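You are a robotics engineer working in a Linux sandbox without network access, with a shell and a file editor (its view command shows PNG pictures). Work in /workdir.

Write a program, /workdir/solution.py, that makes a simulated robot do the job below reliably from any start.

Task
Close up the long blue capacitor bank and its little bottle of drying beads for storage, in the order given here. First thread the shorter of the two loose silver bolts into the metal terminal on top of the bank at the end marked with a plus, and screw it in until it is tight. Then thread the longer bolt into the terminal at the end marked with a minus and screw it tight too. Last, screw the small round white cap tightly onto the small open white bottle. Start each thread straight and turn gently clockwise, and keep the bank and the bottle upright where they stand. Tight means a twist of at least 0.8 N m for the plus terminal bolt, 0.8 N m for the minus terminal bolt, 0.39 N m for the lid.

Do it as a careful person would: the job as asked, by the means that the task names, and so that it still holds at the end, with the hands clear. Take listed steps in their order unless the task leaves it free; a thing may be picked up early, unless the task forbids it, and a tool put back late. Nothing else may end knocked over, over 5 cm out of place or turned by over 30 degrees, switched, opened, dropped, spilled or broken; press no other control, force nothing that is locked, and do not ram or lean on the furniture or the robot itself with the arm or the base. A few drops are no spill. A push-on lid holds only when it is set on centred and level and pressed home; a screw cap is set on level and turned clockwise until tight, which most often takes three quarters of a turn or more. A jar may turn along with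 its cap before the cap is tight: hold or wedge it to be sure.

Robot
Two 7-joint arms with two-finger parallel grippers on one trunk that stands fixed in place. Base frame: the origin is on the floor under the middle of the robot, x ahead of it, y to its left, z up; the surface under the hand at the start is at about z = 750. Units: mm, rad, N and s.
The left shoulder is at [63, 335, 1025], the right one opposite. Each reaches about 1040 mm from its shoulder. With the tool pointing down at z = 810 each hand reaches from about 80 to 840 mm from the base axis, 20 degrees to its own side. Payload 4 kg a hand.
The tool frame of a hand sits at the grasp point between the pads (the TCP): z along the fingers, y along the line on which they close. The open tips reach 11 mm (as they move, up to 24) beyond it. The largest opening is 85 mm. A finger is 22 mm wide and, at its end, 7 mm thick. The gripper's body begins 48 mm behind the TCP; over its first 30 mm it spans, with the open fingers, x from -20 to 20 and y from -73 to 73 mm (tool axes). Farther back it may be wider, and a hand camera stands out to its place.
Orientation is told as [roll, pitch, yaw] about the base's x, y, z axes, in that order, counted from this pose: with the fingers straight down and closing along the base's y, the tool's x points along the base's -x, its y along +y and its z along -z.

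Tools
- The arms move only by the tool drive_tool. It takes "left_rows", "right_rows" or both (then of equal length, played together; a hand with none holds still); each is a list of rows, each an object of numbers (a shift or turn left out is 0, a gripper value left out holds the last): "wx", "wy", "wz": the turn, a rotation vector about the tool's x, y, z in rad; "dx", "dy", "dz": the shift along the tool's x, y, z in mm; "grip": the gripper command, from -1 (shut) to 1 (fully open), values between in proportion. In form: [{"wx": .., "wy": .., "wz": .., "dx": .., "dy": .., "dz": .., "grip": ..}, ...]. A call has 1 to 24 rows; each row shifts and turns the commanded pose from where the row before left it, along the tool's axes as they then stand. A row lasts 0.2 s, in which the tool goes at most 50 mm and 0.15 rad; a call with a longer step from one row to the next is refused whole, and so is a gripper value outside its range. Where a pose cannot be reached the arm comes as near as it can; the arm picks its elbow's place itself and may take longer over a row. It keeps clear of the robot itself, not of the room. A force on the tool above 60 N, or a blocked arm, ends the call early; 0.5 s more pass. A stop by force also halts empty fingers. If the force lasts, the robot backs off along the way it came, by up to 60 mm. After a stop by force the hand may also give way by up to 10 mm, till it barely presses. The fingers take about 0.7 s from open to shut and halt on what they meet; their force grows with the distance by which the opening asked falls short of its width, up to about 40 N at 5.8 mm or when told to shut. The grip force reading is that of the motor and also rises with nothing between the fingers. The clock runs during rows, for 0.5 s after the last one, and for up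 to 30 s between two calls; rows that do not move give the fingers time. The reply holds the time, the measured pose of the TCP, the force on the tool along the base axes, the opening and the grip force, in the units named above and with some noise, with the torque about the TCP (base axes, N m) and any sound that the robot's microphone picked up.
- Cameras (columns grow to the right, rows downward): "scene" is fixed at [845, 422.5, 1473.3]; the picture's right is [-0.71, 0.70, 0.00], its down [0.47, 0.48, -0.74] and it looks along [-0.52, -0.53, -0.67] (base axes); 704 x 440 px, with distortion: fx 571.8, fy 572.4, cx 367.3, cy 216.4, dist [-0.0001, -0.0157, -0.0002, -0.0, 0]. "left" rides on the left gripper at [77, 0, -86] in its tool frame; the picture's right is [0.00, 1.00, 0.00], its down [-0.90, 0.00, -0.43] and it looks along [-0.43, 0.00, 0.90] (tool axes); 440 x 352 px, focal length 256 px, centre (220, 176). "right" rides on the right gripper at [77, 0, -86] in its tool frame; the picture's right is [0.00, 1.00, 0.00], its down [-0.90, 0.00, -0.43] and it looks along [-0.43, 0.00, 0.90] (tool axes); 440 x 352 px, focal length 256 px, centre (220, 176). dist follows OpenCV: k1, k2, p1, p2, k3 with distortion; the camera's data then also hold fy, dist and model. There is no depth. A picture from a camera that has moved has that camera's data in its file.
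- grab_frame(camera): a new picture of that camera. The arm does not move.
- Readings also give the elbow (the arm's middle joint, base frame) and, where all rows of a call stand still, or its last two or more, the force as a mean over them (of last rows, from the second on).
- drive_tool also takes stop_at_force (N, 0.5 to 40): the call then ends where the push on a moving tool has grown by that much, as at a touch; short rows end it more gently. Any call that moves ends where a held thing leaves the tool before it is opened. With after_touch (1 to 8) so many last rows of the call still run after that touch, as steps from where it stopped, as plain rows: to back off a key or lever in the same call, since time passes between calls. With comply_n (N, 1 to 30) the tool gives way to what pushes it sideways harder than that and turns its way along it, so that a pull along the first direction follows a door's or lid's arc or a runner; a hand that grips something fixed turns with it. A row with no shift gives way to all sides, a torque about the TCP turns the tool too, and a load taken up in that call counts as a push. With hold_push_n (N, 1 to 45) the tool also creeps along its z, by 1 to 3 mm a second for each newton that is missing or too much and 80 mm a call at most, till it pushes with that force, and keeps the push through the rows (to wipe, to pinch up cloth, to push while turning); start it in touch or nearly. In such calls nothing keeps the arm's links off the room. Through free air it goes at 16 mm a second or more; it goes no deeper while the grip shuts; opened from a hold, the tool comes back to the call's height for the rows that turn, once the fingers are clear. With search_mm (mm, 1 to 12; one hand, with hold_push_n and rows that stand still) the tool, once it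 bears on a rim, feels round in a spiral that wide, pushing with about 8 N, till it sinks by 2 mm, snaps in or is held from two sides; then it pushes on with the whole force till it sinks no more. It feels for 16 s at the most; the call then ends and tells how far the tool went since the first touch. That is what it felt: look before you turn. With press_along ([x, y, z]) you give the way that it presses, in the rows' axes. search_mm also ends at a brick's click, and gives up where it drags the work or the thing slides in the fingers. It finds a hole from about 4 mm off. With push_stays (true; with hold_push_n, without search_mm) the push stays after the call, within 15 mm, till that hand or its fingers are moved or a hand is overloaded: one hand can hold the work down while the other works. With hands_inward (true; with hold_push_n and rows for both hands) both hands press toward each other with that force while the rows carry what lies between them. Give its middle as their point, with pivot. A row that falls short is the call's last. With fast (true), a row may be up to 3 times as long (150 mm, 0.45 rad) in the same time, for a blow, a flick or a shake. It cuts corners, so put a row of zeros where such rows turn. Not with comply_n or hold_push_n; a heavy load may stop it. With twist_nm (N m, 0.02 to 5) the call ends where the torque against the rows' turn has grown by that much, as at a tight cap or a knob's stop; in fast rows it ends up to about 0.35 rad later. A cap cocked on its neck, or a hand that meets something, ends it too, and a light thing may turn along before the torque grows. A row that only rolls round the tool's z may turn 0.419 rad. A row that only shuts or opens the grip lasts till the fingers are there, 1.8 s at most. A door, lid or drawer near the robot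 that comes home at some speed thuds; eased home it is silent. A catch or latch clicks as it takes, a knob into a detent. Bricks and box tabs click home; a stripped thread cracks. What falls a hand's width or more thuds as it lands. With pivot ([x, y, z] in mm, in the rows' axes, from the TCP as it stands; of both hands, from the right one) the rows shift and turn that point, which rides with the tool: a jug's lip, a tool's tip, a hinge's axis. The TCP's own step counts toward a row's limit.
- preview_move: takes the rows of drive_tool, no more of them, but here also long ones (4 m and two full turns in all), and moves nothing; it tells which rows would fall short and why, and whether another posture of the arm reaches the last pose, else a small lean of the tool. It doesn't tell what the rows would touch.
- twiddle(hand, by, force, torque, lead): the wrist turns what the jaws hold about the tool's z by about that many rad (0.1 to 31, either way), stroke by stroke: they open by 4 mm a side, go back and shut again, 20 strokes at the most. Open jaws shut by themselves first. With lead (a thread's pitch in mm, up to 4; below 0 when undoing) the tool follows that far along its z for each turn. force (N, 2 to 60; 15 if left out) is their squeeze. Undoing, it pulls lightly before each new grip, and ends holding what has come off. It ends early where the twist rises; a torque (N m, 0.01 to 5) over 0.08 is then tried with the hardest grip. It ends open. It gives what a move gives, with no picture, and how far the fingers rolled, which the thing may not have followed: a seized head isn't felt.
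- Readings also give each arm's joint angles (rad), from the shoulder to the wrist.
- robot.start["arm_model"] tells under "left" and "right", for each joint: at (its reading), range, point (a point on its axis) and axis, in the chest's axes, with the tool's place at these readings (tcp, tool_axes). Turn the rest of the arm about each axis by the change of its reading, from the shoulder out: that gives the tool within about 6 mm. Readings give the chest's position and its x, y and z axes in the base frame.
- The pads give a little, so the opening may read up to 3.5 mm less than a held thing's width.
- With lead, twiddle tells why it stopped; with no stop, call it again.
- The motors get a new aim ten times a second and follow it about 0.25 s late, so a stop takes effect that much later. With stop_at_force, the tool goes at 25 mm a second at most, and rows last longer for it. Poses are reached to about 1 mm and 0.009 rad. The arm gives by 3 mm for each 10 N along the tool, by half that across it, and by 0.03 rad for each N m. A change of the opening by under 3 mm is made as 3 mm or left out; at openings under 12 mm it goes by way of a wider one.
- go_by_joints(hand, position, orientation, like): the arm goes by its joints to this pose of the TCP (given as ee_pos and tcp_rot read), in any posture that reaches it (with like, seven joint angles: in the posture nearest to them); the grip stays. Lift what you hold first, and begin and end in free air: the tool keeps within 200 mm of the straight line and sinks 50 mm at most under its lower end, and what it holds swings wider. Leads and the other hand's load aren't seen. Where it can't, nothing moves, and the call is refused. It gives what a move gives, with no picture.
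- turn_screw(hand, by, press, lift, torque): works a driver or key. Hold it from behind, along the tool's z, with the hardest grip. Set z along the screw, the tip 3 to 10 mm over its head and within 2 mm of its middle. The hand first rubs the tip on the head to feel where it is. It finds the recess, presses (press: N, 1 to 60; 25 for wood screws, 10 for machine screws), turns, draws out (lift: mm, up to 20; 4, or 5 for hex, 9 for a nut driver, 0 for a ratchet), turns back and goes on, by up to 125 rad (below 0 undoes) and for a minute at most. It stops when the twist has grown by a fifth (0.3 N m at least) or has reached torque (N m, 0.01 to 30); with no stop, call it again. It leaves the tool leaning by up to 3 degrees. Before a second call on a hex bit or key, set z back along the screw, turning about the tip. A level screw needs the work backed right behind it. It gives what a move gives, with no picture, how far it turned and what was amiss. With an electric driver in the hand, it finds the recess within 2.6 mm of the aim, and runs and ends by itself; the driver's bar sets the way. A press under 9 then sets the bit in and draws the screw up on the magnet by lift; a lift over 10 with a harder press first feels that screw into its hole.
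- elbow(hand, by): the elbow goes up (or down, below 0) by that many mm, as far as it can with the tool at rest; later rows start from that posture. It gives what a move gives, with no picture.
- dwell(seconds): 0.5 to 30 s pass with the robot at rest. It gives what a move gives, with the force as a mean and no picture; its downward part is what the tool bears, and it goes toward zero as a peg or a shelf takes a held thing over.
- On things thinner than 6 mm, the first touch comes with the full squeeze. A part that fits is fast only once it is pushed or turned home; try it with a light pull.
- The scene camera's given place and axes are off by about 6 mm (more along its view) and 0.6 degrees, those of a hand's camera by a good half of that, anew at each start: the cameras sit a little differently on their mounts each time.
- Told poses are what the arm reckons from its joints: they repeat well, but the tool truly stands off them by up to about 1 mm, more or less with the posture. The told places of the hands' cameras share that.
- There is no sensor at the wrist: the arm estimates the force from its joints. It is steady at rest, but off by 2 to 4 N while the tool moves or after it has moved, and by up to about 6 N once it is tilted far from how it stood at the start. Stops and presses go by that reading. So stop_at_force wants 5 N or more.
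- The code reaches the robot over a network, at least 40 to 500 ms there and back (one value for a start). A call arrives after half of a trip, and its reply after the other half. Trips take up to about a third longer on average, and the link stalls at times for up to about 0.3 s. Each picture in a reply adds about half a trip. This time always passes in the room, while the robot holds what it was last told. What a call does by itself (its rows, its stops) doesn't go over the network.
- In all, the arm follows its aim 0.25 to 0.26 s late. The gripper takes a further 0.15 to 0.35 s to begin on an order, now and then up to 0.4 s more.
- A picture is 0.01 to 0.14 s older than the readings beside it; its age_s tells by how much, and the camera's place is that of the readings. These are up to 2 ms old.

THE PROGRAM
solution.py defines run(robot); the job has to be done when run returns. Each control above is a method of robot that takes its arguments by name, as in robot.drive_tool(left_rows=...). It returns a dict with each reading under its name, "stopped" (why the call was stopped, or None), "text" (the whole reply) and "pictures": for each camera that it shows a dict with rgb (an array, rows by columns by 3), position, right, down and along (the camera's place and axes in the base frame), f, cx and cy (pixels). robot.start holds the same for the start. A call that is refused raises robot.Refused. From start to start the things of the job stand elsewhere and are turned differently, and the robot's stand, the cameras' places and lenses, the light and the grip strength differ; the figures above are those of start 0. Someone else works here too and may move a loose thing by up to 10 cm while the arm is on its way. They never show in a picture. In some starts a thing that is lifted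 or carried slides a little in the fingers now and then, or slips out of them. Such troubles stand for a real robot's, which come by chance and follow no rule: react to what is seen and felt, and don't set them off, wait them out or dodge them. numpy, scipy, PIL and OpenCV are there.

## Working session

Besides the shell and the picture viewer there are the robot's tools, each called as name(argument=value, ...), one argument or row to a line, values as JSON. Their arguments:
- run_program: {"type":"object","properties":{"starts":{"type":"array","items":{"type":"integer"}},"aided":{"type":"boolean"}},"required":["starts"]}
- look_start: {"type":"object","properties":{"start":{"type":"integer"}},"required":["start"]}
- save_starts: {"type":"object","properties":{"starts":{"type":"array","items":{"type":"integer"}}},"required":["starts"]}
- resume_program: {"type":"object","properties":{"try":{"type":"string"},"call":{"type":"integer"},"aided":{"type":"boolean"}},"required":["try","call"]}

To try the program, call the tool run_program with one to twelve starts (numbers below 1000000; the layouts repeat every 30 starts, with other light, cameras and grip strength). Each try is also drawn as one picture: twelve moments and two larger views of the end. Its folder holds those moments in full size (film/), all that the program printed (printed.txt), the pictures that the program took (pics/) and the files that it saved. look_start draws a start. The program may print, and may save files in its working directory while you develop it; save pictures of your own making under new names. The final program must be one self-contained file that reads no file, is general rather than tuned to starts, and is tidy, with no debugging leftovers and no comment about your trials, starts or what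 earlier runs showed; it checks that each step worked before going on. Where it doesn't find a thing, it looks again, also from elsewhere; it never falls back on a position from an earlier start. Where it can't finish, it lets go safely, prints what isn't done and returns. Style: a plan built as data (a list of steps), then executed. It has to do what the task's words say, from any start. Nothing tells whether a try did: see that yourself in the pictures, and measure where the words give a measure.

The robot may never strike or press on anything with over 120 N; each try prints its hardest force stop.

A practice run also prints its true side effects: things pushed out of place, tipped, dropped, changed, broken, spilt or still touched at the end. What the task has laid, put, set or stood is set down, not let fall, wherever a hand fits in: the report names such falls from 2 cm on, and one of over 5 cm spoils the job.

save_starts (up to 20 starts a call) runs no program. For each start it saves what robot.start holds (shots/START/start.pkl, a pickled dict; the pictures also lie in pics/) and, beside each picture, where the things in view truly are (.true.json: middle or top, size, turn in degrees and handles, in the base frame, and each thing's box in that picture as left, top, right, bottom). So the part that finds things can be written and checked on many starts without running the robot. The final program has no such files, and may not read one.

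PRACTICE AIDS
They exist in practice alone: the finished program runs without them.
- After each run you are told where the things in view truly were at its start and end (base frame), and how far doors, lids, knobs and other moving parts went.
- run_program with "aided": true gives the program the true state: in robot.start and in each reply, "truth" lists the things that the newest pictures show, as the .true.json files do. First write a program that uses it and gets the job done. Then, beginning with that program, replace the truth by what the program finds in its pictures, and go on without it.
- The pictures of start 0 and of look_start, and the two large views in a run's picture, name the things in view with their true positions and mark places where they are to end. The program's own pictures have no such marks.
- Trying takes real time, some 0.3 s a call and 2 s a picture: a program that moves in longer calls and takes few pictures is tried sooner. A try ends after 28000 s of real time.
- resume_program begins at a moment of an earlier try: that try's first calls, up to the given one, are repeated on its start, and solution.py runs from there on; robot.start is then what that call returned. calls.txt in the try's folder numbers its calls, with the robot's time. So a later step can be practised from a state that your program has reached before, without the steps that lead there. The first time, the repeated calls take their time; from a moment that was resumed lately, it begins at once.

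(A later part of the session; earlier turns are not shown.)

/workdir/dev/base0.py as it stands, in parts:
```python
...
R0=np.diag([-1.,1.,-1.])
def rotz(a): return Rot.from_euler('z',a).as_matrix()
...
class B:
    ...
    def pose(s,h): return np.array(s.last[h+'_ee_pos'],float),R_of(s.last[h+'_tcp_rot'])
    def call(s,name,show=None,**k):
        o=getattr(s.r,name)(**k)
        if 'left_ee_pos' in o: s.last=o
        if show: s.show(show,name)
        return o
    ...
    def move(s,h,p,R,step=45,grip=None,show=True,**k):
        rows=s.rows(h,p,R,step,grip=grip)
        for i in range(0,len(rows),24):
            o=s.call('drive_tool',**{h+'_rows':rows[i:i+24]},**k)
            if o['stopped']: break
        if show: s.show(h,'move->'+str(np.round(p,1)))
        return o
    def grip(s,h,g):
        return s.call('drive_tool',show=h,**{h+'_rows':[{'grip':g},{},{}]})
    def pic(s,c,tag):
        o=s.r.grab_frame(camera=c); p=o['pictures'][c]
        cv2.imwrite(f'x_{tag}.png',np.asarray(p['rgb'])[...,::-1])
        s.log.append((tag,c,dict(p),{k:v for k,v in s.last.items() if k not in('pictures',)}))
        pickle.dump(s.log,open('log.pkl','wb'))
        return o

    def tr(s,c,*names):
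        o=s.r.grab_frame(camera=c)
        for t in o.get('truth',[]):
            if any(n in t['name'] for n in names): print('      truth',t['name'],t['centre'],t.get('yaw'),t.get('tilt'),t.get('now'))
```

View /workdir/dev/t.png

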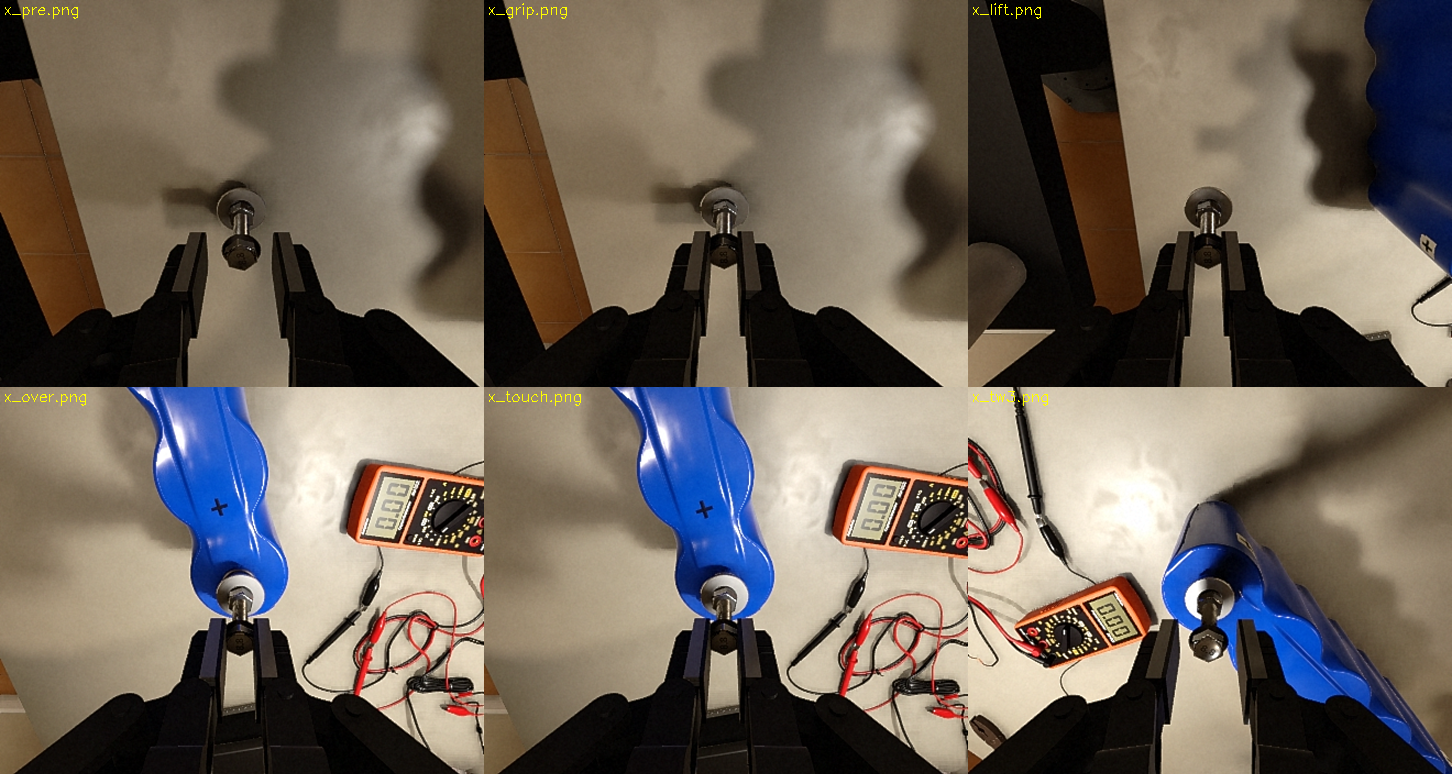

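```bash
cd /workdir && cat > dev/e4.py <<'E'
def run(robot):
    b=B(robot); h='right'
    for i in range(5):
        o=b.call('twiddle',show=h,hand=h,by=6.28,lead=1.25,torque=1.0); b.tr(h,'plus terminal bolt','super')
    b.pic(h,'end')
E
cat dev/base0.py dev/e4.py > solution.py
```

```text
(no output)
```

resume_program(
  try="runs/005_start0",
  call=32,
  aided=true,
)

```text
start 0: the program ran to its end; ended at 274 s after 11 calls; force stops 0; side effects: none; picture: runs/006_start0/film.png
truly, at the start (base frame, mm): supercapacitor bank middle [569.0, -50.0, 821.0], turned 104.0 degrees; silica gel bottle middle [533.0, 185.0, 782.0], turned 148.0 degrees; plus terminal bolt middle [380.0, -130.0, 776.0], turned 90.0 degrees; plus terminal nut middle [380.0, -130.0, 765.0], turned to 90.0 degrees (shut 0.0, open 7862.0); plus terminal washer middle [380.0, -130.0, 758.0], slid to -0.2 (shut 0.0, open 27.0); minus terminal bolt middle [380.0, 30.0, 784.0], turned 90.0 degrees; minus terminal nut middle [380.0, 30.0, 765.0], turned to 90.0 degrees (shut 0.0, open 12470.0); minus terminal washer middle [380.0, 30.0, 758.0], slid to -0.2 (shut 0.0, open 43.0); lid middle [370.0, 170.0, 756.0], turned 90.0 degrees
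truly, at the end (base frame, mm): supercapacitor bank middle [571.0, -54.0, 821.0], turned 104.0 degrees; silica gel bottle middle [533.0, 185.0, 782.0], turned 148.0 degrees; plus terminal bolt middle [608.0, -208.0, 911.0], turned 102.0 degrees; plus terminal nut middle [608.0, -208.0, 900.0], turned to 90.0 degrees (shut 0.0, open 7862.0); plus spring washer middle [608.0, -208.0, 896.0], slid to 0.3 (shut 0.0, open 28.0); plus terminal washer middle [608.0, -208.0, 894.0], slid to -0.1 (shut 0.0, open 27.0); multimeter hold button middle [773.0, -207.0, 781.0], slid to -0.0 (shut 0.0, open 2.0); black probe-end clip lever middle [758.0, -281.0, 761.0], turned to 3.1 degrees (shut 0.0, open 38.0); black probe-end clip middle [759.0, -278.0, 755.0], turned -101.0 degrees; multimeter middle [789.0, -185.0, 766.0], turned 83.0 degrees; multimeter range dial middle [806.0, -187.0, 784.0], turned to 54.0 degrees (shut 0.0, open 180.0); black test probe middle [728.0, -343.0, 756.0], turned 57.0 degrees; red probe-end clip lever middle [774.0, -333.0, 764.0], turned to 3.4 degrees (shut 0.0, open 38.0); red probe-end clip middle [777.0, -330.0, 758.0], turned -95.0 degrees; red banana plug middle [846.0, -201.0, 783.0], turned 83.0 degrees; black banana plug middle [849.0, -182.0, 783.0], turned 83.0 degrees
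truly, parts that move: plus terminal nut turns from 0 (shut) to 7862 (open) degrees: 90 at the start, 90 to 90 on the way, 90 at the end; plus terminal washer slides from 0 (shut) to 27 (open) mm: -0.2 at the start, -0.2 to -0.1 on the way, -0.1 at the end; minus terminal nut turns from 0 (shut) to 12470 (open) degrees: 90 at the start, 90 to 90 on the way, 90 at the end; minus terminal washer slides from 0 (shut) to 43 (open) mm: -0.2 at the start, -0.2 to -0.2 on the way, -0.2 at the end; multimeter hold button slides from 0 (shut) to 2 (open) mm: -0 at the start, -0 to -0 on the way, -0 at the end; black probe-end clip lever turns from 0 (shut) to 38 (open) degrees: 3.1 at the start, 3.1 to 3.1 on the way, 3.1 at the end; multimeter range dial turns from 0 (shut) to 180 (open) degrees: 54 at the start, 54 to 54 on the way, 54 at the end; red probe-end clip lever turns from 0 (shut) to 38 (open) degrees: 3.4 at the start, 3.4 to 3.4 on the way, 3.4 at the end
twiddle t 145.8 r [608.3, -208.0, 956.0] [-0.018, 0.0, 1.059] F [-0.5, -0.4, -0.8] T [0.0, -0.07, 0.01] op 26.0 0.0 q7 -2.091 stop None
   >> ['fingers rolled: 6.283', 'strokes: 3']
      truth supercapacitor bank [571.0, -54.0, 821.0] 104.0 0 None
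      truth plus terminal bolt [609.0, -208.0, 915.0] 110.0 0 None
twiddle t 177.2 r [608.3, -207.7, 954.2] [-0.019, -0.002, 1.058] F [-0.9, -0.6, -0.9] T [0.11, -0.16, 0.08] op 26.0 0.0 q7 -2.089 stop None
   >> ['fingers rolled: 6.283', 'strokes: 3']
      truth supercapacitor bank [571.0, -54.0, 821.0] 104.0 0 None
      truth plus terminal bolt [609.0, -208.0, 914.0] 111.0 0 None
twiddle t 209.0 r [608.4, -207.5, 952.8] [-0.026, 0.0, 1.053] F [-0.9, -1.2, -1.3] T [0.17, -0.2, -0.05] op 24.8 0.1 q7 -2.098 stop None
   >> ['fingers rolled: 6.283', 'strokes: 3']
      truth supercapacitor bank [571.0, -54.0, 821.0] 104.0 0 None
      truth plus terminal bolt [609.0, -208.0, 913.0] 110.0 0 None
twiddle t 241.3 r [608.6, -206.9, 951.2] [-0.035, 0.002, 1.054] F [0.5, -1.5, -1.2] T [0.22, 0.06, -0.03] op 24.8 0.1 q7 -2.098 stop None
   >> ['fingers rolled: 6.283', 'strokes: 3']
      truth supercapacitor bank [571.0, -54.0, 821.0] 104.0 0 None
      truth plus terminal bolt [609.0, -208.0, 911.0] 110.0 0 None
twiddle t 273.1 r [606.9, -208.2, 951.3] [-0.039, 0.014, 1.065] F [-0.8, -0.9, -1.6] T [0.03, -0.22, 0.01] op 26.4 0.0 q7 -2.094 stop None
   >> ['fingers rolled: 6.283', 'strokes: 3']
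      truth supercapacitor bank [571.0, -54.0, 821.0] 104.0 0 None
      truth plus terminal bolt [608.0, -208.0, 911.0] 102.0 0 None
```

```bash
cd /workdir && cat > dev/e5.py <<'E'
def run(robot):
    b=B(robot); h='right'
    R=rotz(np.radians(-58.0))@R0
    p=[608.7,-207.8,955.5]
    b.move(h,[608.7,-207.8,975],b.pose(h)[1],grip=-0.3)
    n=9; b.call('drive_tool',show=h,right_rows=[{'wz':-(np.radians(-58)+2*np.pi-b.last['right_tcp_rot'][2])/12}]*12)
    b.move(h,[608.7,-207.8,975],R)
    b.move(h,p,R,step=6); b.move(h,p,R,step=6); b.pic(h,'pre'); b.tr(h,'plus terminal bolt','super')
    b.grip(h,-1)
    for i in range(22):
        b.call('drive_tool',show=h,right_rows=[{'wz':0.1}]*2+[{}]*2)
        if i%3==2: b.tr(h,'plus terminal bolt','super')
E
cat dev/base0.py dev/e5.py > solution.py; cat runs/006_start0/calls.txt | tail -12
```

```text
32 114.0 s twiddle
33 145.8 s twiddle
34 146.0 s grab_frame
35 177.2 s twiddle
36 177.4 s grab_frame
37 209.0 s twiddle
38 209.2 s grab_frame
39 241.3 s twiddle
40 241.5 s grab_frame
41 273.1 s twiddle
42 273.4 s grab_frame
43 273.8 s grab_frame
```

resume_program(
  try="runs/006_start0",
  call=39,
  aided=true,
)

```text
start 0: the program ran to its end; ended at 289 s after 37 calls; force stops 0; side effects: plus bolt is still touched; picture: runs/007_start0/film.png
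truly, at the start (base frame, mm): supercapacitor bank middle [569.0, -50.0, 821.0], turned 104.0 degrees; silica gel bottle middle [533.0, 185.0, 782.0], turned 148.0 degrees; plus terminal bolt middle [380.0, -130.0, 776.0], turned 90.0 degrees; plus terminal nut middle [380.0, -130.0, 765.0], turned to 90.0 degrees (shut 0.0, open 7862.0); plus terminal washer middle [380.0, -130.0, 758.0], slid to -0.2 (shut 0.0, open 27.0); minus terminal bolt middle [380.0, 30.0, 784.0], turned 90.0 degrees; minus terminal nut middle [380.0, 30.0, 765.0], turned to 90.0 degrees (shut 0.0, open 12470.0); minus terminal washer middle [380.0, 30.0, 758.0], slid to -0.2 (shut 0.0, open 43.0); lid middle [370.0, 170.0, 756.0], turned 90.0 degrees
truly, at the end (base frame, mm): supercapacitor bank middle [571.0, -54.0, 821.0], turned 104.0 degrees; silica gel bottle middle [533.0, 185.0, 782.0], turned 148.0 degrees; plus terminal bolt middle [609.0, -208.0, 911.0], turned 101.0 degrees; plus terminal nut middle [609.0, -208.0, 900.0], turned to 90.0 degrees (shut 0.0, open 7862.0); plus spring washer middle [609.0, -208.0, 896.0], slid to 0.3 (shut 0.0, open 28.0); plus terminal washer middle [609.0, -208.0, 894.0], slid to -0.1 (shut 0.0, open 27.0); multimeter hold button middle [773.0, -207.0, 781.0], slid to -0.0 (shut 0.0, open 2.0); black probe-end clip lever middle [758.0, -281.0, 761.0], turned to 3.1 degrees (shut 0.0, open 38.0); black probe-end clip middle [759.0, -278.0, 755.0], turned -101.0 degrees; multimeter range dial middle [806.0, -187.0, 784.0], turned to 54.0 degrees (shut 0.0, open 180.0); multimeter middle [789.0, -185.0, 766.0], turned 83.0 degrees; black test probe middle [728.0, -343.0, 756.0], turned 57.0 degrees; red probe-end clip lever middle [774.0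, -333.0, 764.0], turned to 3.4 degrees (shut 0.0, open 38.0); red probe-end clip middle [777.0, -330.0, 758.0], turned -95.0 degrees; red banana plug middle [846.0, -201.0, 783.0], turned 83.0 degrees; black banana plug middle [849.0, -182.0, 783.0], turned 83.0 degrees
truly, parts that move: plus terminal nut turns from 0 (shut) to 7862 (open) degrees: 90 at the start, 90 to 90 on the way, 90 at the end; plus terminal washer slides from 0 (shut) to 27 (open) mm: -0.2 at the start, -0.2 to -0.1 on the way, -0.1 at the end; minus terminal nut turns from 0 (shut) to 12470 (open) degrees: 90 at the start, 90 to 90 on the way, 90 at the end; minus terminal washer slides from 0 (shut) to 43 (open) mm: -0.2 at the start, -0.2 to -0.2 on the way, -0.2 at the end; plus spring washer slides from 0 (shut) to 28 (open) mm: 0.3 at the start, 0.3 to 0.3 on the way, 0.3 at the end; multimeter hold button slides from 0 (shut) to 2 (open) mm: -0 at the start, -0 to -0 on the way, -0 at the end; black probe-end clip lever turns from 0 (shut) to 38 (open) degrees: 3.1 at the start, 3.1 to 3.1 on the way, 3.1 at the end; multimeter range dial turns from 0 (shut) to 180 (open) degrees: 54 at the start, 54 to 54 on the way, 54 at the end
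h supercapacitor bank [571.0, -54.0, 821.0] 104.0 0 None
      truth plus terminal bolt [609.0, -208.0, 911.0] 101.0 0 None
drive_tool t 269.2 r [609.4, -208.1, 956.6] [-0.003, -0.005, -3.007] F [0.7, -1.5, -1.0] T [0.17, 0.13, -0.07] op 14.4 39.9 q7 -0.415 stop None
drive_tool t 270.7 r [609.2, -208.0, 956.6] [0.0, -0.007, 3.073] F [-1.8, -2.8, -1.2] T [0.09, 0.07, -0.13] op 13.2 39.9 q7 -0.597 stop None
drive_tool t 272.3 r [609.2, -208.0, 956.6] [0.002, -0.002, 2.887] F [1.6, -2.8, -0.4] T [-0.02, -0.03, 0.28] op 14.0 40.0 q7 -0.773 stop None
      truth supercapacitor bank [571.0, -54.0, 821.0] 104.0 0 None
      truth plus terminal bolt [609.0, -208.0, 911.0] 101.0 0 None
drive_tool t 274.1 r [608.8, -207.9, 956.6] [0.002, -0.003, 2.684] F [-1.9, -4.1, -1.1] T [0.17, -0.11, 0.21] op 14.8 39.8 q7 -0.951 stop None
drive_tool t 275.6 r [608.6, -207.7, 956.6] [0.002, -0.004, 2.483] F [-1.9, -0.7, -1.2] T [0.04, -0.28, 0.11] op 14.8 39.9 q7 -1.126 stop None
drive_tool t 277.1 r [609.3, -208.1, 956.6] [0.005, -0.005, 2.273] F [1.2, -2.2, -1.4] T [0.24, 0.01, -0.07] op 14.4 40.0 q7 -1.309 stop None
      truth supercapacitor bank [571.0, -54.0, 821.0] 104.0 0 None
      truth plus terminal bolt [609.0, -208.0, 911.0] 101.0 0 None
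drive_tool t 279.0 r [609.2, -208.1, 956.6] [0.004, 0.0, 2.07] F [0.4, -1.3, -1.0] T [0.02, 0.0, -0.21] op 13.6 39.9 q7 -1.504 stop None
drive_tool t 280.5 r [609.1, -207.8, 956.6] [0.003, 0.0, 1.888] F [0.0, -0.7, -1.1] T [-0.09, -0.12, 0.31] op 13.6 39.7 q7 -1.663 stop None
drive_tool t 282.1 r [609.0, -207.9, 956.6] [0.001, -0.002, 1.686] F [1.0, -0.7, -0.9] T [-0.02, -0.15, 0.24] op 14.4 39.4 q7 -1.841 stop None
      truth supercapacitor bank [571.0, -54.0, 821.0] 104.0 0 None
      truth plus terminal bolt [609.0, -208.0, 911.0] 101.0 0 None
drive_tool t 283.9 r [609.1, -207.7, 956.6] [0.005, 0.004, 1.478] F [0.0, -0.6, -1.5] T [0.03, -0.11, 0.07] op 14.8 39.8 q7 -2.023 stop None
drive_tool t 285.4 r [609.1, -208.0, 956.6] [0.003, 0.002, 1.281] F [-1.3, -2.6, -1.5] T [0.24, -0.19, 0.03] op 14.8 39.4 q7 -2.196 stop None
drive_tool t 286.9 r [609.1, -207.4, 956.5] [0.004, 0.002, 1.07] F [0.0, -1.4, -1.2] T [-0.06, -0.1, -0.15] op 14.0 39.1 q7 -2.393 stop None
      truth supercapacitor bank [571.0, -54.0, 821.0] 104.0 0 None
      truth plus terminal bolt [609.0, -208.0, 911.0] 101.0 0 None
drive_tool t 288.7 r [609.3, -207.3, 956.5] [0.002, 0.002, 0.89] F [0.2, -0.9, -1.4] T [0.05, -0.14, 0.28] op 13.2 40.2 q7 -2.552 stop None
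```

```bash
cd /workdir/runs/007_start0 && grep -v 'washer\|nut\|super' printed.txt | cut -c1-170 | head -20; python3 -c "
import cv2,numpy as np
def c(f,x,y,w=60,h=70): return cv2.resize(cv2.imread(f)[max(0,y-h):y+h,x-w:x+w],(480,560),interpolation=cv2.INTER_CUBIC)
import glob
fs=sorted(glob.glob('pics/*right.png'))
cv2.imwrite('/workdir/dev/t.png',np.hstack([c('x_pre.png',218,215),c(fs[-1],218,215),c('../005_start0/x_grip.png',218,215)]))
"
```

```text
move->[ 608.7 -207.8  975. ] t 242.7 r [608.9, -207.5, 975.3] [-0.037, 0.001, 1.055] F [0.1, -1.2, -0.6] T [0.15, -0.05, -0.07] op 30.0 0.0 q7 -2.107 stop None
drive_tool t 247.3 r [608.6, -207.9, 974.9] [0.017, -0.033, -1.009] F [0.4, -1.1, -0.8] T [0.12, 0.04, 0.0] op 30.0 0.1 q7 1.372 stop None
move->[ 608.7 -207.8  975. ] t 248.2 r [608.7, -207.2, 975.3] [0.002, 0.0, -1.011] F [-0.4, -0.9, -1.2] T [0.05, -0.1, -0.05] op 30.0 0.1 q7 1.395 stop None
move->[ 608.7 -207.8  955.5] t 249.7 r [608.9, -208.3, 955.1] [0.0, -0.002, -1.023] F [0.8, -1.7, -0.1] T [0.3, 0.06, -0.04] op 30.0 0.0 q7 1.372 stop None
move->[ 608.7 -207.8  955.5] t 250.8 r [608.4, -207.4, 956.3] [-0.002, 0.0, -1.006] F [-0.1, -2.2, -0.3] T [0.41, -0.06, 0.0] op 30.0 0.0 q7 1.388 stop None
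      truth plus terminal bolt [609.0, -208.0, 911.0] 110.0 0 None
drive_tool t 253.2 r [608.2, -207.7, 956.5] [-0.002, -0.002, -1.006] F [-0.7, -3.1, -0.9] T [0.42, 0.01, -0.01] op 12.8 39.5 q7 1.388 stop None
drive_tool t 254.7 r [608.2, -207.4, 956.5] [-0.002, 0.0, -1.199] F [1.2, -1.7, -2.1] T [0.29, 0.08, 0.32] op 13.2 39.1 q7 1.213 stop None
drive_tool t 256.2 r [608.5, -207.7, 956.5] [-0.004, 0.002, -1.396] F [-0.2, -1.0, -1.2] T [0.15, -0.19, 0.4] op 14.4 40.1 q7 1.03 stop None
drive_tool t 257.7 r [609.1, -208.2, 956.6] [-0.004, 0.002, -1.597] F [-0.8, -1.0, -2.0] T [0.09, -0.17, 0.14] op 14.8 39.8 q7 0.852 stop None
      truth plus terminal bolt [609.0, -208.0, 911.0] 101.0 0 None
drive_tool t 259.5 r [609.1, -207.8, 956.6] [-0.002, 0.0, -1.805] F [-0.7, -2.0, -0.9] T [0.19, -0.12, 0.01] op 14.8 39.2 q7 0.665 stop None
drive_tool t 261.0 r [609.2, -207.8, 956.6] [-0.002, 0.0, -2.011] F [-0.1, 0.4, -0.5] T [-0.01, -0.13, -0.17] op 14.0 39.3 q7 0.471 stop None
drive_tool t 262.5 r [609.1, -208.1, 956.6] [-0.005, 0.0, -2.206] F [-0.7, -0.2, -0.5] T [-0.03, -0.24, 0.07] op 13.2 39.8 q7 0.3 stop None
      truth plus terminal bolt [609.0, -208.0, 911.0] 101.0 0 None
drive_tool t 264.3 r [609.4, -207.9, 956.6] [-0.005, 0.0, -2.393] F [1.7, -0.3, -1.1] T [-0.04, 0.02, 0.33] op 14.0 40.3 q7 0.134 stop None
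drive_tool t 265.9 r [609.2, -208.0, 956.6] [0.0, -0.005, -2.6] F [-0.5, -0.5, -1.7] T [0.04, -0.11, 0.13] op 14.8 39.6 q7 -0.051 stop None
drive_tool t 267.4 r [609.3, -208.0, 956.6] [0.0, -0.005, -2.803] F [-0.3, 0.1, -1.2] T [-0.04, -0.12, 0.1] op 14.8 39.6 q7 -0.239 stop None
      truth plus terminal bolt [609.0, -208.0, 911.0] 101.0 0 None
drive_tool t 269.2 r [609.4, -208.1, 956.6] [-0.003, -0.005, -3.007] F [0.7, -1.5, -1.0] T [0.17, 0.13, -0.07] op 14.4 39.9 q7 -0.415 stop None
```

View /workdir/dev/t.png

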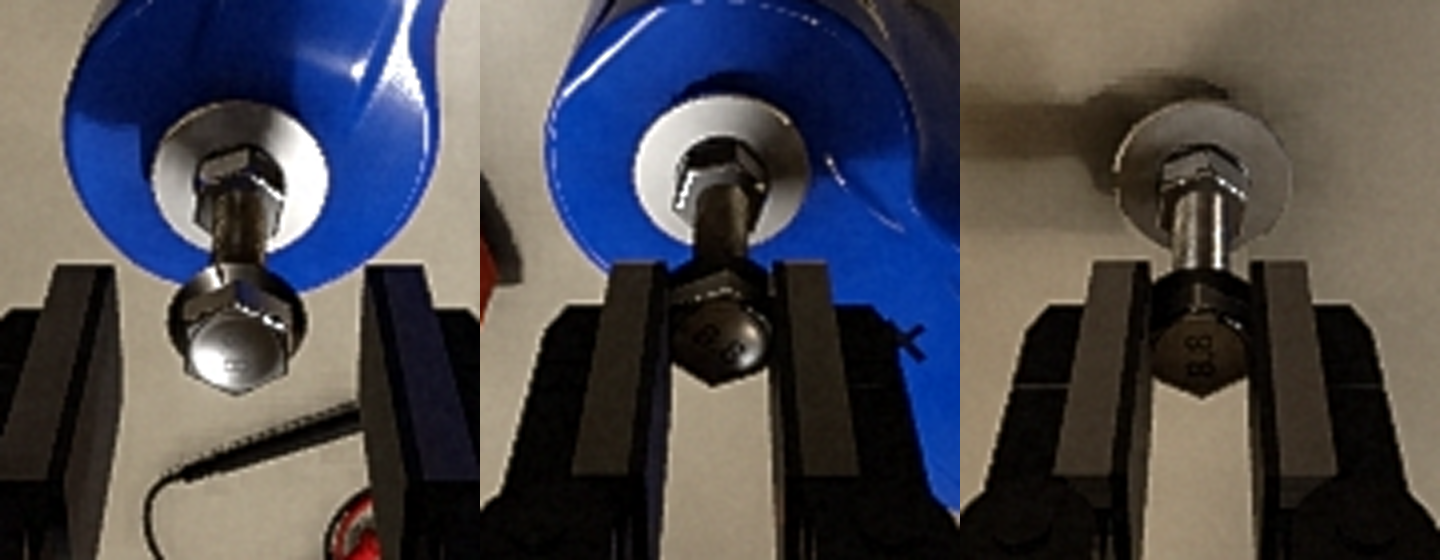

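```bash
cd /workdir && sed -n 39,50p runs/007_start0/calls.txt; cat > dev/e6.py <<'E'
def run(robot):
    b=B(robot); h='right'
    def back():
        b.grip(h,0.0)
        a=b.last['right_joint angles'][6]; n=max(1,int(np.ceil(abs(1.3-a)/0.4)))
        b.call('drive_tool',right_rows=[{'wz':-(1.3-a)/n}]*n)
    def trial(tag,z,rate=0.1):
        print('=====',tag)
        R=rotz(b.last['right_tcp_rot'][2])@R0
        b.move(h,[608.7,-207.8,z],R,step=6,show=False);b.move(h,[608.7,-207.8,z],R,step=6,show=False)
        b.grip(h,-1)
        for tw in (0.4,0.6,0.8,1.0):
            o=b.call('drive_tool',show=h,right_rows=[{'wz':rate}]*int(min(24,1.1/rate)),twist_nm=tw)
            if not o['stopped']: break
            b.call('drive_tool',right_rows=[{'grip':0.0},{'wz':-0.1},{'grip':-1},{}])
        b.tr(h,'plus terminal bolt','super')
        back()
    trial('hex',955.5)
    trial('flange',945)
    trial('washer',918.5)
E
cat dev/base0.py dev/e6.py > solution.py
```

```text
39 241.3 s twiddle
40 242.7 s drive_tool
41 247.3 s drive_tool
42 248.2 s drive_tool
43 249.7 s drive_tool
44 250.8 s drive_tool
45 251.0 s grab_frame
46 251.3 s grab_frame
47 253.2 s drive_tool
48 254.7 s drive_tool
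49 256.2 s drive_tool
50 257.7 s drive_tool
```

resume_program(
  try="runs/007_start0",
  call=44,
  aided=true,
)

```text
start 0: the program ran to its end; ended at 292 s after 23 calls; force stops 0; side effects: none; picture: runs/008_start0/film.png
truly, at the start (base frame, mm): supercapacitor bank middle [569.0, -50.0, 821.0], turned 104.0 degrees; silica gel bottle middle [533.0, 185.0, 782.0], turned 148.0 degrees; plus terminal bolt middle [380.0, -130.0, 776.0], turned 90.0 degrees; plus terminal nut middle [380.0, -130.0, 765.0], turned to 90.0 degrees (shut 0.0, open 7862.0); plus terminal washer middle [380.0, -130.0, 758.0], slid to -0.2 (shut 0.0, open 27.0); minus terminal bolt middle [380.0, 30.0, 784.0], turned 90.0 degrees; minus terminal nut middle [380.0, 30.0, 765.0], turned to 90.0 degrees (shut 0.0, open 12470.0); minus terminal washer middle [380.0, 30.0, 758.0], slid to -0.2 (shut 0.0, open 43.0); lid middle [370.0, 170.0, 756.0], turned 90.0 degrees
truly, at the end (base frame, mm): supercapacitor bank middle [571.0, -54.0, 821.0], turned 104.0 degrees; silica gel bottle middle [533.0, 185.0, 782.0], turned 148.0 degrees; plus terminal bolt middle [609.0, -208.0, 911.0], turned 101.0 degrees; plus terminal nut middle [609.0, -208.0, 900.0], turned to 59.6 degrees (shut 0.0, open 7862.0); plus spring washer middle [609.0, -208.0, 896.0], slid to 0.2 (shut 0.0, open 28.0); plus terminal washer middle [609.0, -208.0, 894.0], slid to -0.1 (shut 0.0, open 27.0); multimeter hold button middle [773.0, -207.0, 781.0], slid to -0.0 (shut 0.0, open 2.0); black probe-end clip lever middle [758.0, -281.0, 761.0], turned to 3.1 degrees (shut 0.0, open 38.0); black probe-end clip middle [759.0, -278.0, 755.0], turned -101.0 degrees; multimeter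 middle [789.0, -185.0, 766.0], turned 83.0 degrees; multimeter range dial middle [806.0, -187.0, 784.0], turned to 54.0 degrees (shut 0.0, open 180.0); black test probe middle [728.0, -343.0, 756.0], turned 57.0 degrees; red probe-end clip lever middle [774.0, -333.0, 764.0], turned to 3.4 degrees (shut 0.0, open 38.0); red probe-end clip middle [777.0, -330.0, 758.0], turned -95.0 degrees; red banana plug middle [846.0, -201.0, 783.0], turned 83.0 degrees; black banana plug middle [849.0, -182.0, 783.0], turned 83.0 degrees
truly, parts that move: plus terminal nut turns from 0 (shut) to 7862 (open) degrees: 90 at the start, 59.6 to 90.1 on the way, 59.6 at the end; plus terminal washer slides from 0 (shut) to 27 (open) mm: -0.2 at the start, -0.2 to -0.1 on the way, -0.1 at the end; minus terminal nut turns from 0 (shut) to 12470 (open) degrees: 90 at the start, 90 to 90 on the way, 90 at the end; minus terminal washer slides from 0 (shut) to 43 (open) mm: -0.2 at the start, -0.2 to -0.2 on the way, -0.2 at the end; plus spring washer slides from 0 (shut) to 28 (open) mm: 0.3 at the start, 0.2 to 0.3 on the way, 0.2 at the end; multimeter hold button slides from 0 (shut) to 2 (open) mm: -0 at the start, -0 to -0 on the way, -0 at the end; black probe-end clip lever turns from 0 (shut) to 38 (open) degrees: 3.1 at the start, 3.1 to 3.1 on the way, 3.1 at the end; multimeter range dial turns from 0 (shut) to 180 (open) degrees: 54 at the start, 54 to 54 on the way, 54 at the end
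===== hex
drive_tool t 254.3 r [608.6, -207.7, 956.5] [-0.002, -0.002, -1.005] F [0.2, -2.7, 1.8] T [0.38, -0.02, 0.0] op 12.8 40.0 q7 1.388 stop None
drive_tool t 255.8 r [608.3, -206.6, 956.2] [0.0, -0.002, -1.25] F [0.6, -0.5, 0.2] T [0.03, -0.08, 0.18] op 13.6 39.7 q7 1.168 stop stopped in row 4 (right hand): the torque grew by the amount asked; the commanded pose is now the measured one
   >> ['stopped in row 4 (right hand): the torque grew by the amount asked; the commanded pose is now the measured one']
drive_tool t 262.2 r [609.6, -207.3, 956.3] [0.004, -0.005, -2.253] F [1.5, -1.8, -1.2] T [-0.06, -0.31, 0.28] op 13.2 40.0 q7 0.267 stop None
      truth supercapacitor bank [571.0, -54.0, 821.0] 104.0 0 None
      truth plus terminal bolt [609.0, -208.0, 911.0] 101.0 0 None
drive_tool t 264.7 r [608.3, -207.2, 956.4] [0.004, -0.005, -2.253] F [-0.7, -0.6, -0.9] T [-0.02, -0.18, -0.03] op 42.8 0.0 q7 0.264 stop None
===== flange
drive_tool t 270.4 r [609.0, -207.7, 944.9] [-0.009, -0.004, -1.222] F [-2.2, -1.7, 0.0] T [0.17, -0.13, -0.02] op 17.2 39.8 q7 1.126 stop None
drive_tool t 274.4 r [610.0, -207.2, 945.1] [0.0, 0.0, -2.314] F [2.5, -0.8, -0.5] T [0.19, -0.09, 0.11] op 17.2 39.8 q7 0.119 stop None
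      truth supercapacitor bank [571.0, -54.0, 821.0] 104.0 0 None
      truth plus terminal bolt [609.0, -208.0, 911.0] 101.0 0 None
drive_tool t 276.5 r [609.3, -207.6, 945.0] [0.0, -0.007, -2.316] F [-0.8, -1.9, -1.2] T [0.25, -0.14, -0.06] op 42.8 0.1 q7 0.119 stop None
===== washer
drive_tool t 283.0 r [608.6, -208.1, 919.9] [0.002, -0.007, -1.131] F [-0.3, -1.5, 1.0] T [-0.06, -0.1, 0.04] op 16.8 39.3 q7 1.143 stop None
drive_tool t 287.5 r [609.1, -208.0, 920.4] [0.003, -0.002, -2.22] F [-0.4, -1.3, 1.7] T [0.06, 0.0, 0.26] op 15.6 39.8 q7 0.127 stop None
      truth supercapacitor bank [571.0, -54.0, 821.0] 104.0 0 None
      truth plus terminal bolt [609.0, -208.0, 911.0] 101.0 0 None
drive_tool t 289.7 r [609.2, -208.1, 918.0] [0.005, -0.002, -2.231] F [-0.8, -0.8, -1.1] T [0.0, -0.14, -0.02] op 42.4 0.0 q7 0.117 stop None
```

```bash
cd /workdir && cat > dev/e7.py <<'E'
def run(robot):
    b=B(robot); h='right'
    def back(g=0.0):
        b.call('drive_tool',right_rows=[{'grip':g}])
        a=b.last['right_joint angles'][6]; n=max(1,int(np.ceil(abs(1.3-a)/0.4)))
        b.call('drive_tool',right_rows=[{'wz':-(1.3-a)/n}]*n)
    def go(z,yaw=None):
        R=rotz(b.last['right_tcp_rot'][2] if yaw is None else yaw)@R0
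        b.move(h,[608.7,-207.8,z],R,step=6,show=False);b.move(h,[608.7,-207.8,z],R,step=6,show=False)
    def peak(tag,z,ths,rate=0.1,ang=0.8,**k):
        print('=====',tag)
        for tw in ths:
            go(z,-1.05); b.call('drive_tool',right_rows=[{'grip':-1},{},{}])
            op=b.last['right_opening']
            o=b.call('drive_tool',right_rows=[{'wz':rate}]*int(min(24,np.ceil(ang/rate))),twist_nm=tw,**k)
            print('  th',tw,'op',op,'->',o['right_opening'],'yaw',o['right_tcp_rot'][2],'Tz',o['right_wrist_torque'][2],'F',o['right_contact_force'],(o['stopped'] or '-')[:20])
            b.call('drive_tool',right_rows=[{'grip':0.0}])
            if not o['stopped']: break
        b.tr(h,'plus terminal bolt','super')
    peak('hex slow',955.5,(0.45,0.5,0.55,0.6,0.7),0.04)
    peak('hex quick',955.5,(0.5,0.55,0.6,0.7,0.8,0.9),0.4)
    peak('flange',945,(0.1,0.15,0.2,0.25,0.3,0.35,0.4),0.1)
    peak('washer',916,(0.2,0.3,0.4,0.5,0.6,0.8),0.1)
    go(955.5,-1.05)
    b.call('twiddle',show=h,hand=h,by=2.0,lead=1.25,torque=0.9,force=60); b.tr(h,'plus terminal bolt','super')
E
cat dev/base0.py dev/e7.py > solution.py
```

```text
(no output)
```

resume_program(
  try="runs/007_start0",
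  call=44,
  aided=true,
)

```text
start 0: the program ran to its end; ended at 373 s after 78 calls; force stops 0; side effects: none; picture: runs/009_start0/film.png
truly, at the start (base frame, mm): supercapacitor bank middle [569.0, -50.0, 821.0], turned 104.0 degrees; silica gel bottle middle [533.0, 185.0, 782.0], turned 148.0 degrees; plus terminal bolt middle [380.0, -130.0, 776.0], turned 90.0 degrees; plus terminal nut middle [380.0, -130.0, 765.0], turned to 90.0 degrees (shut 0.0, open 7862.0); plus terminal washer middle [380.0, -130.0, 758.0], slid to -0.2 (shut 0.0, open 27.0); minus terminal bolt middle [380.0, 30.0, 784.0], turned 90.0 degrees; minus terminal nut middle [380.0, 30.0, 765.0], turned to 90.0 degrees (shut 0.0, open 12470.0); minus terminal washer middle [380.0, 30.0, 758.0], slid to -0.2 (shut 0.0, open 43.0); lid middle [370.0, 170.0, 756.0], turned 90.0 degrees
truly, at the end (base frame, mm): supercapacitor bank middle [571.0, -54.0, 821.0], turned 104.0 degrees; silica gel bottle middle [533.0, 185.0, 782.0], turned 148.0 degrees; plus terminal bolt middle [609.0, -208.0, 911.0], turned 98.0 degrees; plus terminal nut middle [609.0, -208.0, 900.0], turned to 91.4 degrees (shut 0.0, open 7862.0); plus spring washer middle [609.0, -208.0, 896.0], slid to 0.3 (shut 0.0, open 28.0); plus terminal washer middle [609.0, -208.0, 894.0], slid to -0.1 (shut 0.0, open 27.0); multimeter hold button middle [773.0, -207.0, 781.0], slid to -0.0 (shut 0.0, open 2.0); black probe-end clip lever middle [758.0, -281.0, 761.0], turned to 3.1 degrees (shut 0.0, open 38.0); black probe-end clip middle [759.0, -278.0, 755.0], turned -101.0 degrees; multimeter range dial middle [806.0, -187.0, 784.0], turned to 54.0 degrees (shut 0.0, open 180.0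); multimeter middle [789.0, -185.0, 766.0], turned 83.0 degrees; black test probe middle [728.0, -343.0, 756.0], turned 57.0 degrees; red probe-end clip lever middle [774.0, -333.0, 764.0], turned to 3.4 degrees (shut 0.0, open 38.0); red probe-end clip middle [777.0, -330.0, 758.0], turned -95.0 degrees; red banana plug middle [846.0, -201.0, 783.0], turned 83.0 degrees; black banana plug middle [849.0, -182.0, 783.0], turned 83.0 degrees
truly, parts that move: plus terminal nut turns from 0 (shut) to 7862 (open) degrees: 90 at the start, 90 to 91.4 on the way, 91.4 at the end; plus terminal washer slides from 0 (shut) to 27 (open) mm: -0.2 at the start, -0.2 to -0 on the way, -0.1 at the end; minus terminal nut turns from 0 (shut) to 12470 (open) degrees: 90 at the start, 90 to 90 on the way, 90 at the end; minus terminal washer slides from 0 (shut) to 43 (open) mm: -0.2 at the start, -0.2 to -0.2 on the way, -0.2 at the end; plus spring washer slides from 0 (shut) to 28 (open) mm: 0.3 at the start, 0.3 to 0.3 on the way, 0.3 at the end; multimeter hold button slides from 0 (shut) to 2 (open) mm: -0 at the start, -0 to -0 on the way, -0 at the end; black probe-end clip lever turns from 0 (shut) to 38 (open) degrees: 3.1 at the start, 3.1 to 3.1 on the way, 3.1 at the end; multimeter range dial turns from 0 (shut) to 180 (open) degrees: 54 at the start, 54 to 54 on the way, 54 at the end
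===== hex slow
  th 0.45 op 12.8 -> 13.6 yaw -1.246 Tz 0.14 F [0.0, -0.8, -0.3] stopped in row 6 (ri
  th 0.5 op 13.6 -> 14.8 yaw -1.85 Tz 0.2 F [1.2, -1.5, 2.1] -
      truth supercapacitor bank [571.0, -54.0, 821.0] 104.0 0 None
      truth plus terminal bolt [609.0, -208.0, 911.0] 101.0 0 None
===== hex quick
  th 0.5 op 13.6 -> 14.8 yaw -1.847 Tz 0.0 F [2.4, -0.3, 1.4] -
      truth supercapacitor bank [571.0, -54.0, 821.0] 104.0 0 None
      truth plus terminal bolt [609.0, -208.0, 911.0] 101.0 0 None
===== flange
  th 0.1 op 17.2 -> 16.4 yaw -1.073 Tz -0.21 F [-0.6, -0.9, -1.0] stopped in row 2 (ri
  th 0.15 op 17.2 -> 17.2 yaw -1.105 Tz -0.19 F [-1.0, -1.1, -1.6] stopped in row 2 (ri
  th 0.2 op 17.2 -> 17.2 yaw -1.482 Tz -0.23 F [-1.3, -0.9, -0.5] stopped in row 5 (ri
  th 0.25 op 17.2 -> 17.2 yaw -1.248 Tz -0.05 F [-0.7, -0.3, -1.4] stopped in row 3 (ri
  th 0.3 op 17.2 -> 16.4 yaw -1.384 Tz -0.23 F [-0.9, -0.9, -1.1] stopped in row 4 (ri
  th 0.35 op 17.2 -> 16.8 yaw -1.84 Tz 0.1 F [-0.4, 0.8, -0.6] -
      truth supercapacitor bank [571.0, -54.0, 821.0] 104.0 0 None
      truth plus terminal bolt [609.0, -208.0, 911.0] 101.0 0 None
===== washer
  th 0.2 op 28.0 -> 28.0 yaw -1.073 Tz -0.24 F [-0.9, 0.5, -1.6] stopped in row 2 (ri
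  th 0.3 op 28.0 -> 27.6 yaw -1.075 Tz -0.2 F [0.6, 1.7, -1.0] stopped in row 2 (ri
  th 0.4 op 16.8 -> 17.2 yaw -1.232 Tz -0.18 F [-0.3, -0.1, -1.5] stopped in row 3 (ri
  th 0.5 op 28.0 -> 27.6 yaw -1.24 Tz -0.35 F [0.0, -1.0, -1.2] stopped in row 3 (ri
  th 0.6 op 28.0 -> 27.6 yaw -1.84 Tz 0.38 F [0.4, -0.7, -1.3] -
      truth supercapacitor bank [571.0, -54.0, 821.0] 104.0 0 None
      truth plus terminal bolt [609.0, -208.0, 911.0] 98.0 0 None
twiddle t 372.9 r [609.6, -208.4, 956.5] [-0.007, 0.0, -3.051] F [-0.9, -1.4, -1.2] T [0.18, -0.15, 0.01] op 20.8 0.1 q7 -0.15 stop None
   >> ['fingers rolled: 2.007', 'strokes: 2']
      truth supercapacitor bank [571.0, -54.0, 821.0] 104.0 0 None
      truth plus terminal bolt [609.0, -208.0, 911.0] 98.0 0 None
```

```bash
cd /workdir && cat > dev/e8.py <<'E'
def run(robot):
    b=B(robot); h='right'
    def go(z,yaw=None):
        R=rotz(b.last['right_tcp_rot'][2] if yaw is None else yaw)@R0
        b.move(h,[608.7,-207.8,z],R,step=6,show=False);b.move(h,[608.7,-207.8,z],R,step=6,show=False)
    print('=== hex + press')
    for tw in (0.5,0.6,0.7,0.8):
        go(956,-1.2); b.call('drive_tool',right_rows=[{'grip':-1},{},{}])
        b.call('drive_tool',show=h,right_rows=[{}]*8,hold_push_n=45)
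        o=b.call('drive_tool',show=h,right_rows=[{'wz':0.05}]*14,twist_nm=tw,hold_push_n=45)
        b.tr(h,'plus terminal bolt','super')
        b.call('drive_tool',right_rows=[{'dz':-4}]*3+[{'grip':0.0}])
        if not o['stopped']: break
    go(975,-1.2)
    print('=== tips on washer + flange')
    for tw in (0.5,0.6,0.7,0.8):
        go(922,-1.2); b.call('drive_tool',right_rows=[{'grip':-1},{},{}])
        b.call('drive_tool',show=h,right_rows=[{}]*8,hold_push_n=45)
        o=b.call('drive_tool',show=h,right_rows=[{'wz':0.05}]*14,twist_nm=tw,hold_push_n=45)
        b.tr(h,'plus terminal bolt','super')
        b.call('drive_tool',right_rows=[{'dz':-4}]*3+[{'grip':0.0}])
        if not o['stopped']: break
    b.pic('scene','s')
E
cat dev/base0.py dev/e8.py > solution.py
```

```text
(no output)
```

resume_program(
  try="runs/007_start0",
  call=44,
  aided=true,
)

```text
start 0: the program ran to its end; ended at 309 s after 31 calls; force stops 0; side effects: plus washer is still touched; plus spring is still touched; plus nut is still touched; picture: runs/010_start0/film.png
truly, at the start (base frame, mm): supercapacitor bank middle [569.0, -50.0, 821.0], turned 104.0 degrees; silica gel bottle middle [533.0, 185.0, 782.0], turned 148.0 degrees; plus terminal bolt middle [380.0, -130.0, 776.0], turned 90.0 degrees; plus terminal nut middle [380.0, -130.0, 765.0], turned to 90.0 degrees (shut 0.0, open 7862.0); plus terminal washer middle [380.0, -130.0, 758.0], slid to -0.2 (shut 0.0, open 27.0); minus terminal bolt middle [380.0, 30.0, 784.0], turned 90.0 degrees; minus terminal nut middle [380.0, 30.0, 765.0], turned to 90.0 degrees (shut 0.0, open 12470.0); minus terminal washer middle [380.0, 30.0, 758.0], slid to -0.2 (shut 0.0, open 43.0); lid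 middle [370.0, 170.0, 756.0], turned 90.0 degrees
truly, at the end (base frame, mm): supercapacitor bank middle [571.0, -54.0, 821.0], turned 104.0 degrees; silica gel bottle middle [533.0, 185.0, 782.0], turned 148.0 degrees; plus terminal bolt middle [610.0, -209.0, 911.0], turned 100.0 degrees; plus terminal nut middle [610.0, -209.0, 900.0], turned to 63.4 degrees (shut 0.0, open 7862.0); plus spring washer middle [610.0, -209.0, 896.0], slid to 0.2 (shut 0.0, open 28.0); plus terminal washer middle [610.0, -209.0, 894.0], slid to -0.1 (shut 0.0, open 27.0); multimeter hold button middle [773.0, -207.0, 781.0], slid to -0.0 (shut 0.0, open 2.0); black probe-end clip lever middle [758.0, -281.0, 761.0], turned to 3.1 degrees (shut 0.0, open 38.0); black probe-end clip middle [759.0, -278.0, 755.0], turned -101.0 degrees; multimeter middle [789.0, -185.0, 766.0], turned 83.0 degrees; multimeter range dial middle [806.0, -187.0, 784.0], turned to 54.0 degrees (shut 0.0, open 180.0); black test probe middle [728.0, -343.0, 756.0], turned 57.0 degrees; red probe-end clip lever middle [774.0, -333.0, 764.0], turned to 3.4 degrees (shut 0.0, open 38.0); red probe-end clip middle [777.0, -330.0, 758.0], turned -95.0 degrees; red banana plug middle [846.0, -201.0, 783.0], turned 83.0 degrees; black banana plug middle [849.0, -182.0, 783.0], turned 83.0 degrees
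truly, parts that move: plus terminal nut turns from 0 (shut) to 7862 (open) degrees: 90 at the start, 63.4 to 99.1 on the way, 63.4 at the end; plus terminal washer slides from 0 (shut) to 27 (open) mm: -0.2 at the start, -0.2 to -0 on the way, -0.1 at the end; minus terminal nut turns from 0 (shut) to 12470 (open) degrees: 90 at the start, 90 to 90 on the way, 90 at the end; minus terminal washer slides from 0 (shut) to 43 (open) mm: -0.2 at the start, -0.2 to -0.2 on the way, -0.2 at the end; plus spring washer slides from 0 (shut) to 28 (open) mm: 0.3 at the start, 0.2 to 0.3 on the way, 0.2 at the end; multimeter hold button slides from 0 (shut) to 2 (open) mm: -0 at the start, -0 to -0 on the way, -0 at the end; black probe-end clip lever turns from 0 (shut) to 38 (open) degrees: 3.1 at the start, 3.1 to 3.1 on the way, 3.1 at the end; multimeter range dial turns from 0 (shut) to 180 (open) degrees: 54 at the start, 54 to 54 on the way, 54 at the end
=== hex + press
drive_tool t 256.9 r [608.5, -208.2, 955.8] [0.012, -0.01, -1.19] F [-8.0, -6.5, 44.8] T [-0.08, 0.29, 0.27] op 13.6 40.2 q7 1.215 stop None
drive_tool t 261.3 r [607.7, -209.9, 955.6] [0.014, -0.002, -1.894] F [-10.5, -9.5, 44.9] T [0.08, 0.45, 0.04] op 14.8 39.9 q7 0.59 stop None
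      truth supercapacitor bank [571.0, -54.0, 822.0] 104.0 0 None
      truth plus terminal bolt [609.0, -208.0, 911.0] 100.0 0 None
=== tips on washer + flange
drive_tool t 275.2 r [609.3, -207.4, 919.7] [0.023, -0.009, -1.197] F [-8.1, -6.7, 43.3] T [0.15, -0.03, -0.13] op 17.2 38.2 q7 1.189 stop None
drive_tool t 278.0 r [609.6, -207.8, 919.2] [0.014, -0.009, -1.4] F [-2.0, 0.0, 1.4] T [-0.09, 0.04, -0.12] op 16.8 38.4 q7 1.014 stop stopped in row 5 (right hand): the torque grew by the amount asked; the commanded pose is now the measured one
   >> ['stopped in row 5 (right hand): the torque grew by the amount asked; the commanded pose is now the measured one']
      truth supercapacitor bank [571.0, -54.0, 821.0] 104.0 0 None
      truth plus terminal bolt [609.0, -208.0, 911.0] 101.0 0 None
drive_tool t 286.8 r [608.8, -207.9, 919.7] [0.019, -0.005, -1.203] F [-8.2, -6.8, 44.0] T [0.13, 0.02, 0.03] op 17.2 38.1 q7 1.201 stop None
drive_tool t 291.0 r [609.0, -208.9, 919.2] [0.008, -0.002, -1.622] F [-3.3, -2.8, 2.0] T [0.21, 0.15, -0.11] op 16.8 38.6 q7 0.838 stop stopped in row 10 (right hand): the torque grew by the amount asked; the commanded pose is now the measured one
   >> ['stopped in row 10 (right hand): the torque grew by the amount asked; the commanded pose is now the measured one']
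      truth supercapacitor bank [571.0, -54.0, 821.0] 104.0 0 None
      truth plus terminal bolt [609.0, -208.0, 911.0] 100.0 0 None
drive_tool t 299.9 r [609.7, -207.7, 919.2] [0.016, -0.013, -1.208] F [-9.2, -5.4, 44.1] T [0.18, 0.15, 0.06] op 16.8 39.0 q7 1.204 stop None
drive_tool t 306.2 r [609.8, -210.2, 919.2] [0.014, -0.002, -1.885] F [-10.2, -8.3, 45.0] T [-0.19, 0.2, 0.6] op 16.4 39.0 q7 0.613 stop None
      truth supercapacitor bank [571.0, -54.0, 821.0] 104.0 0 None
      truth plus terminal bolt [610.0, -209.0, 911.0] 100.0 0 None
```

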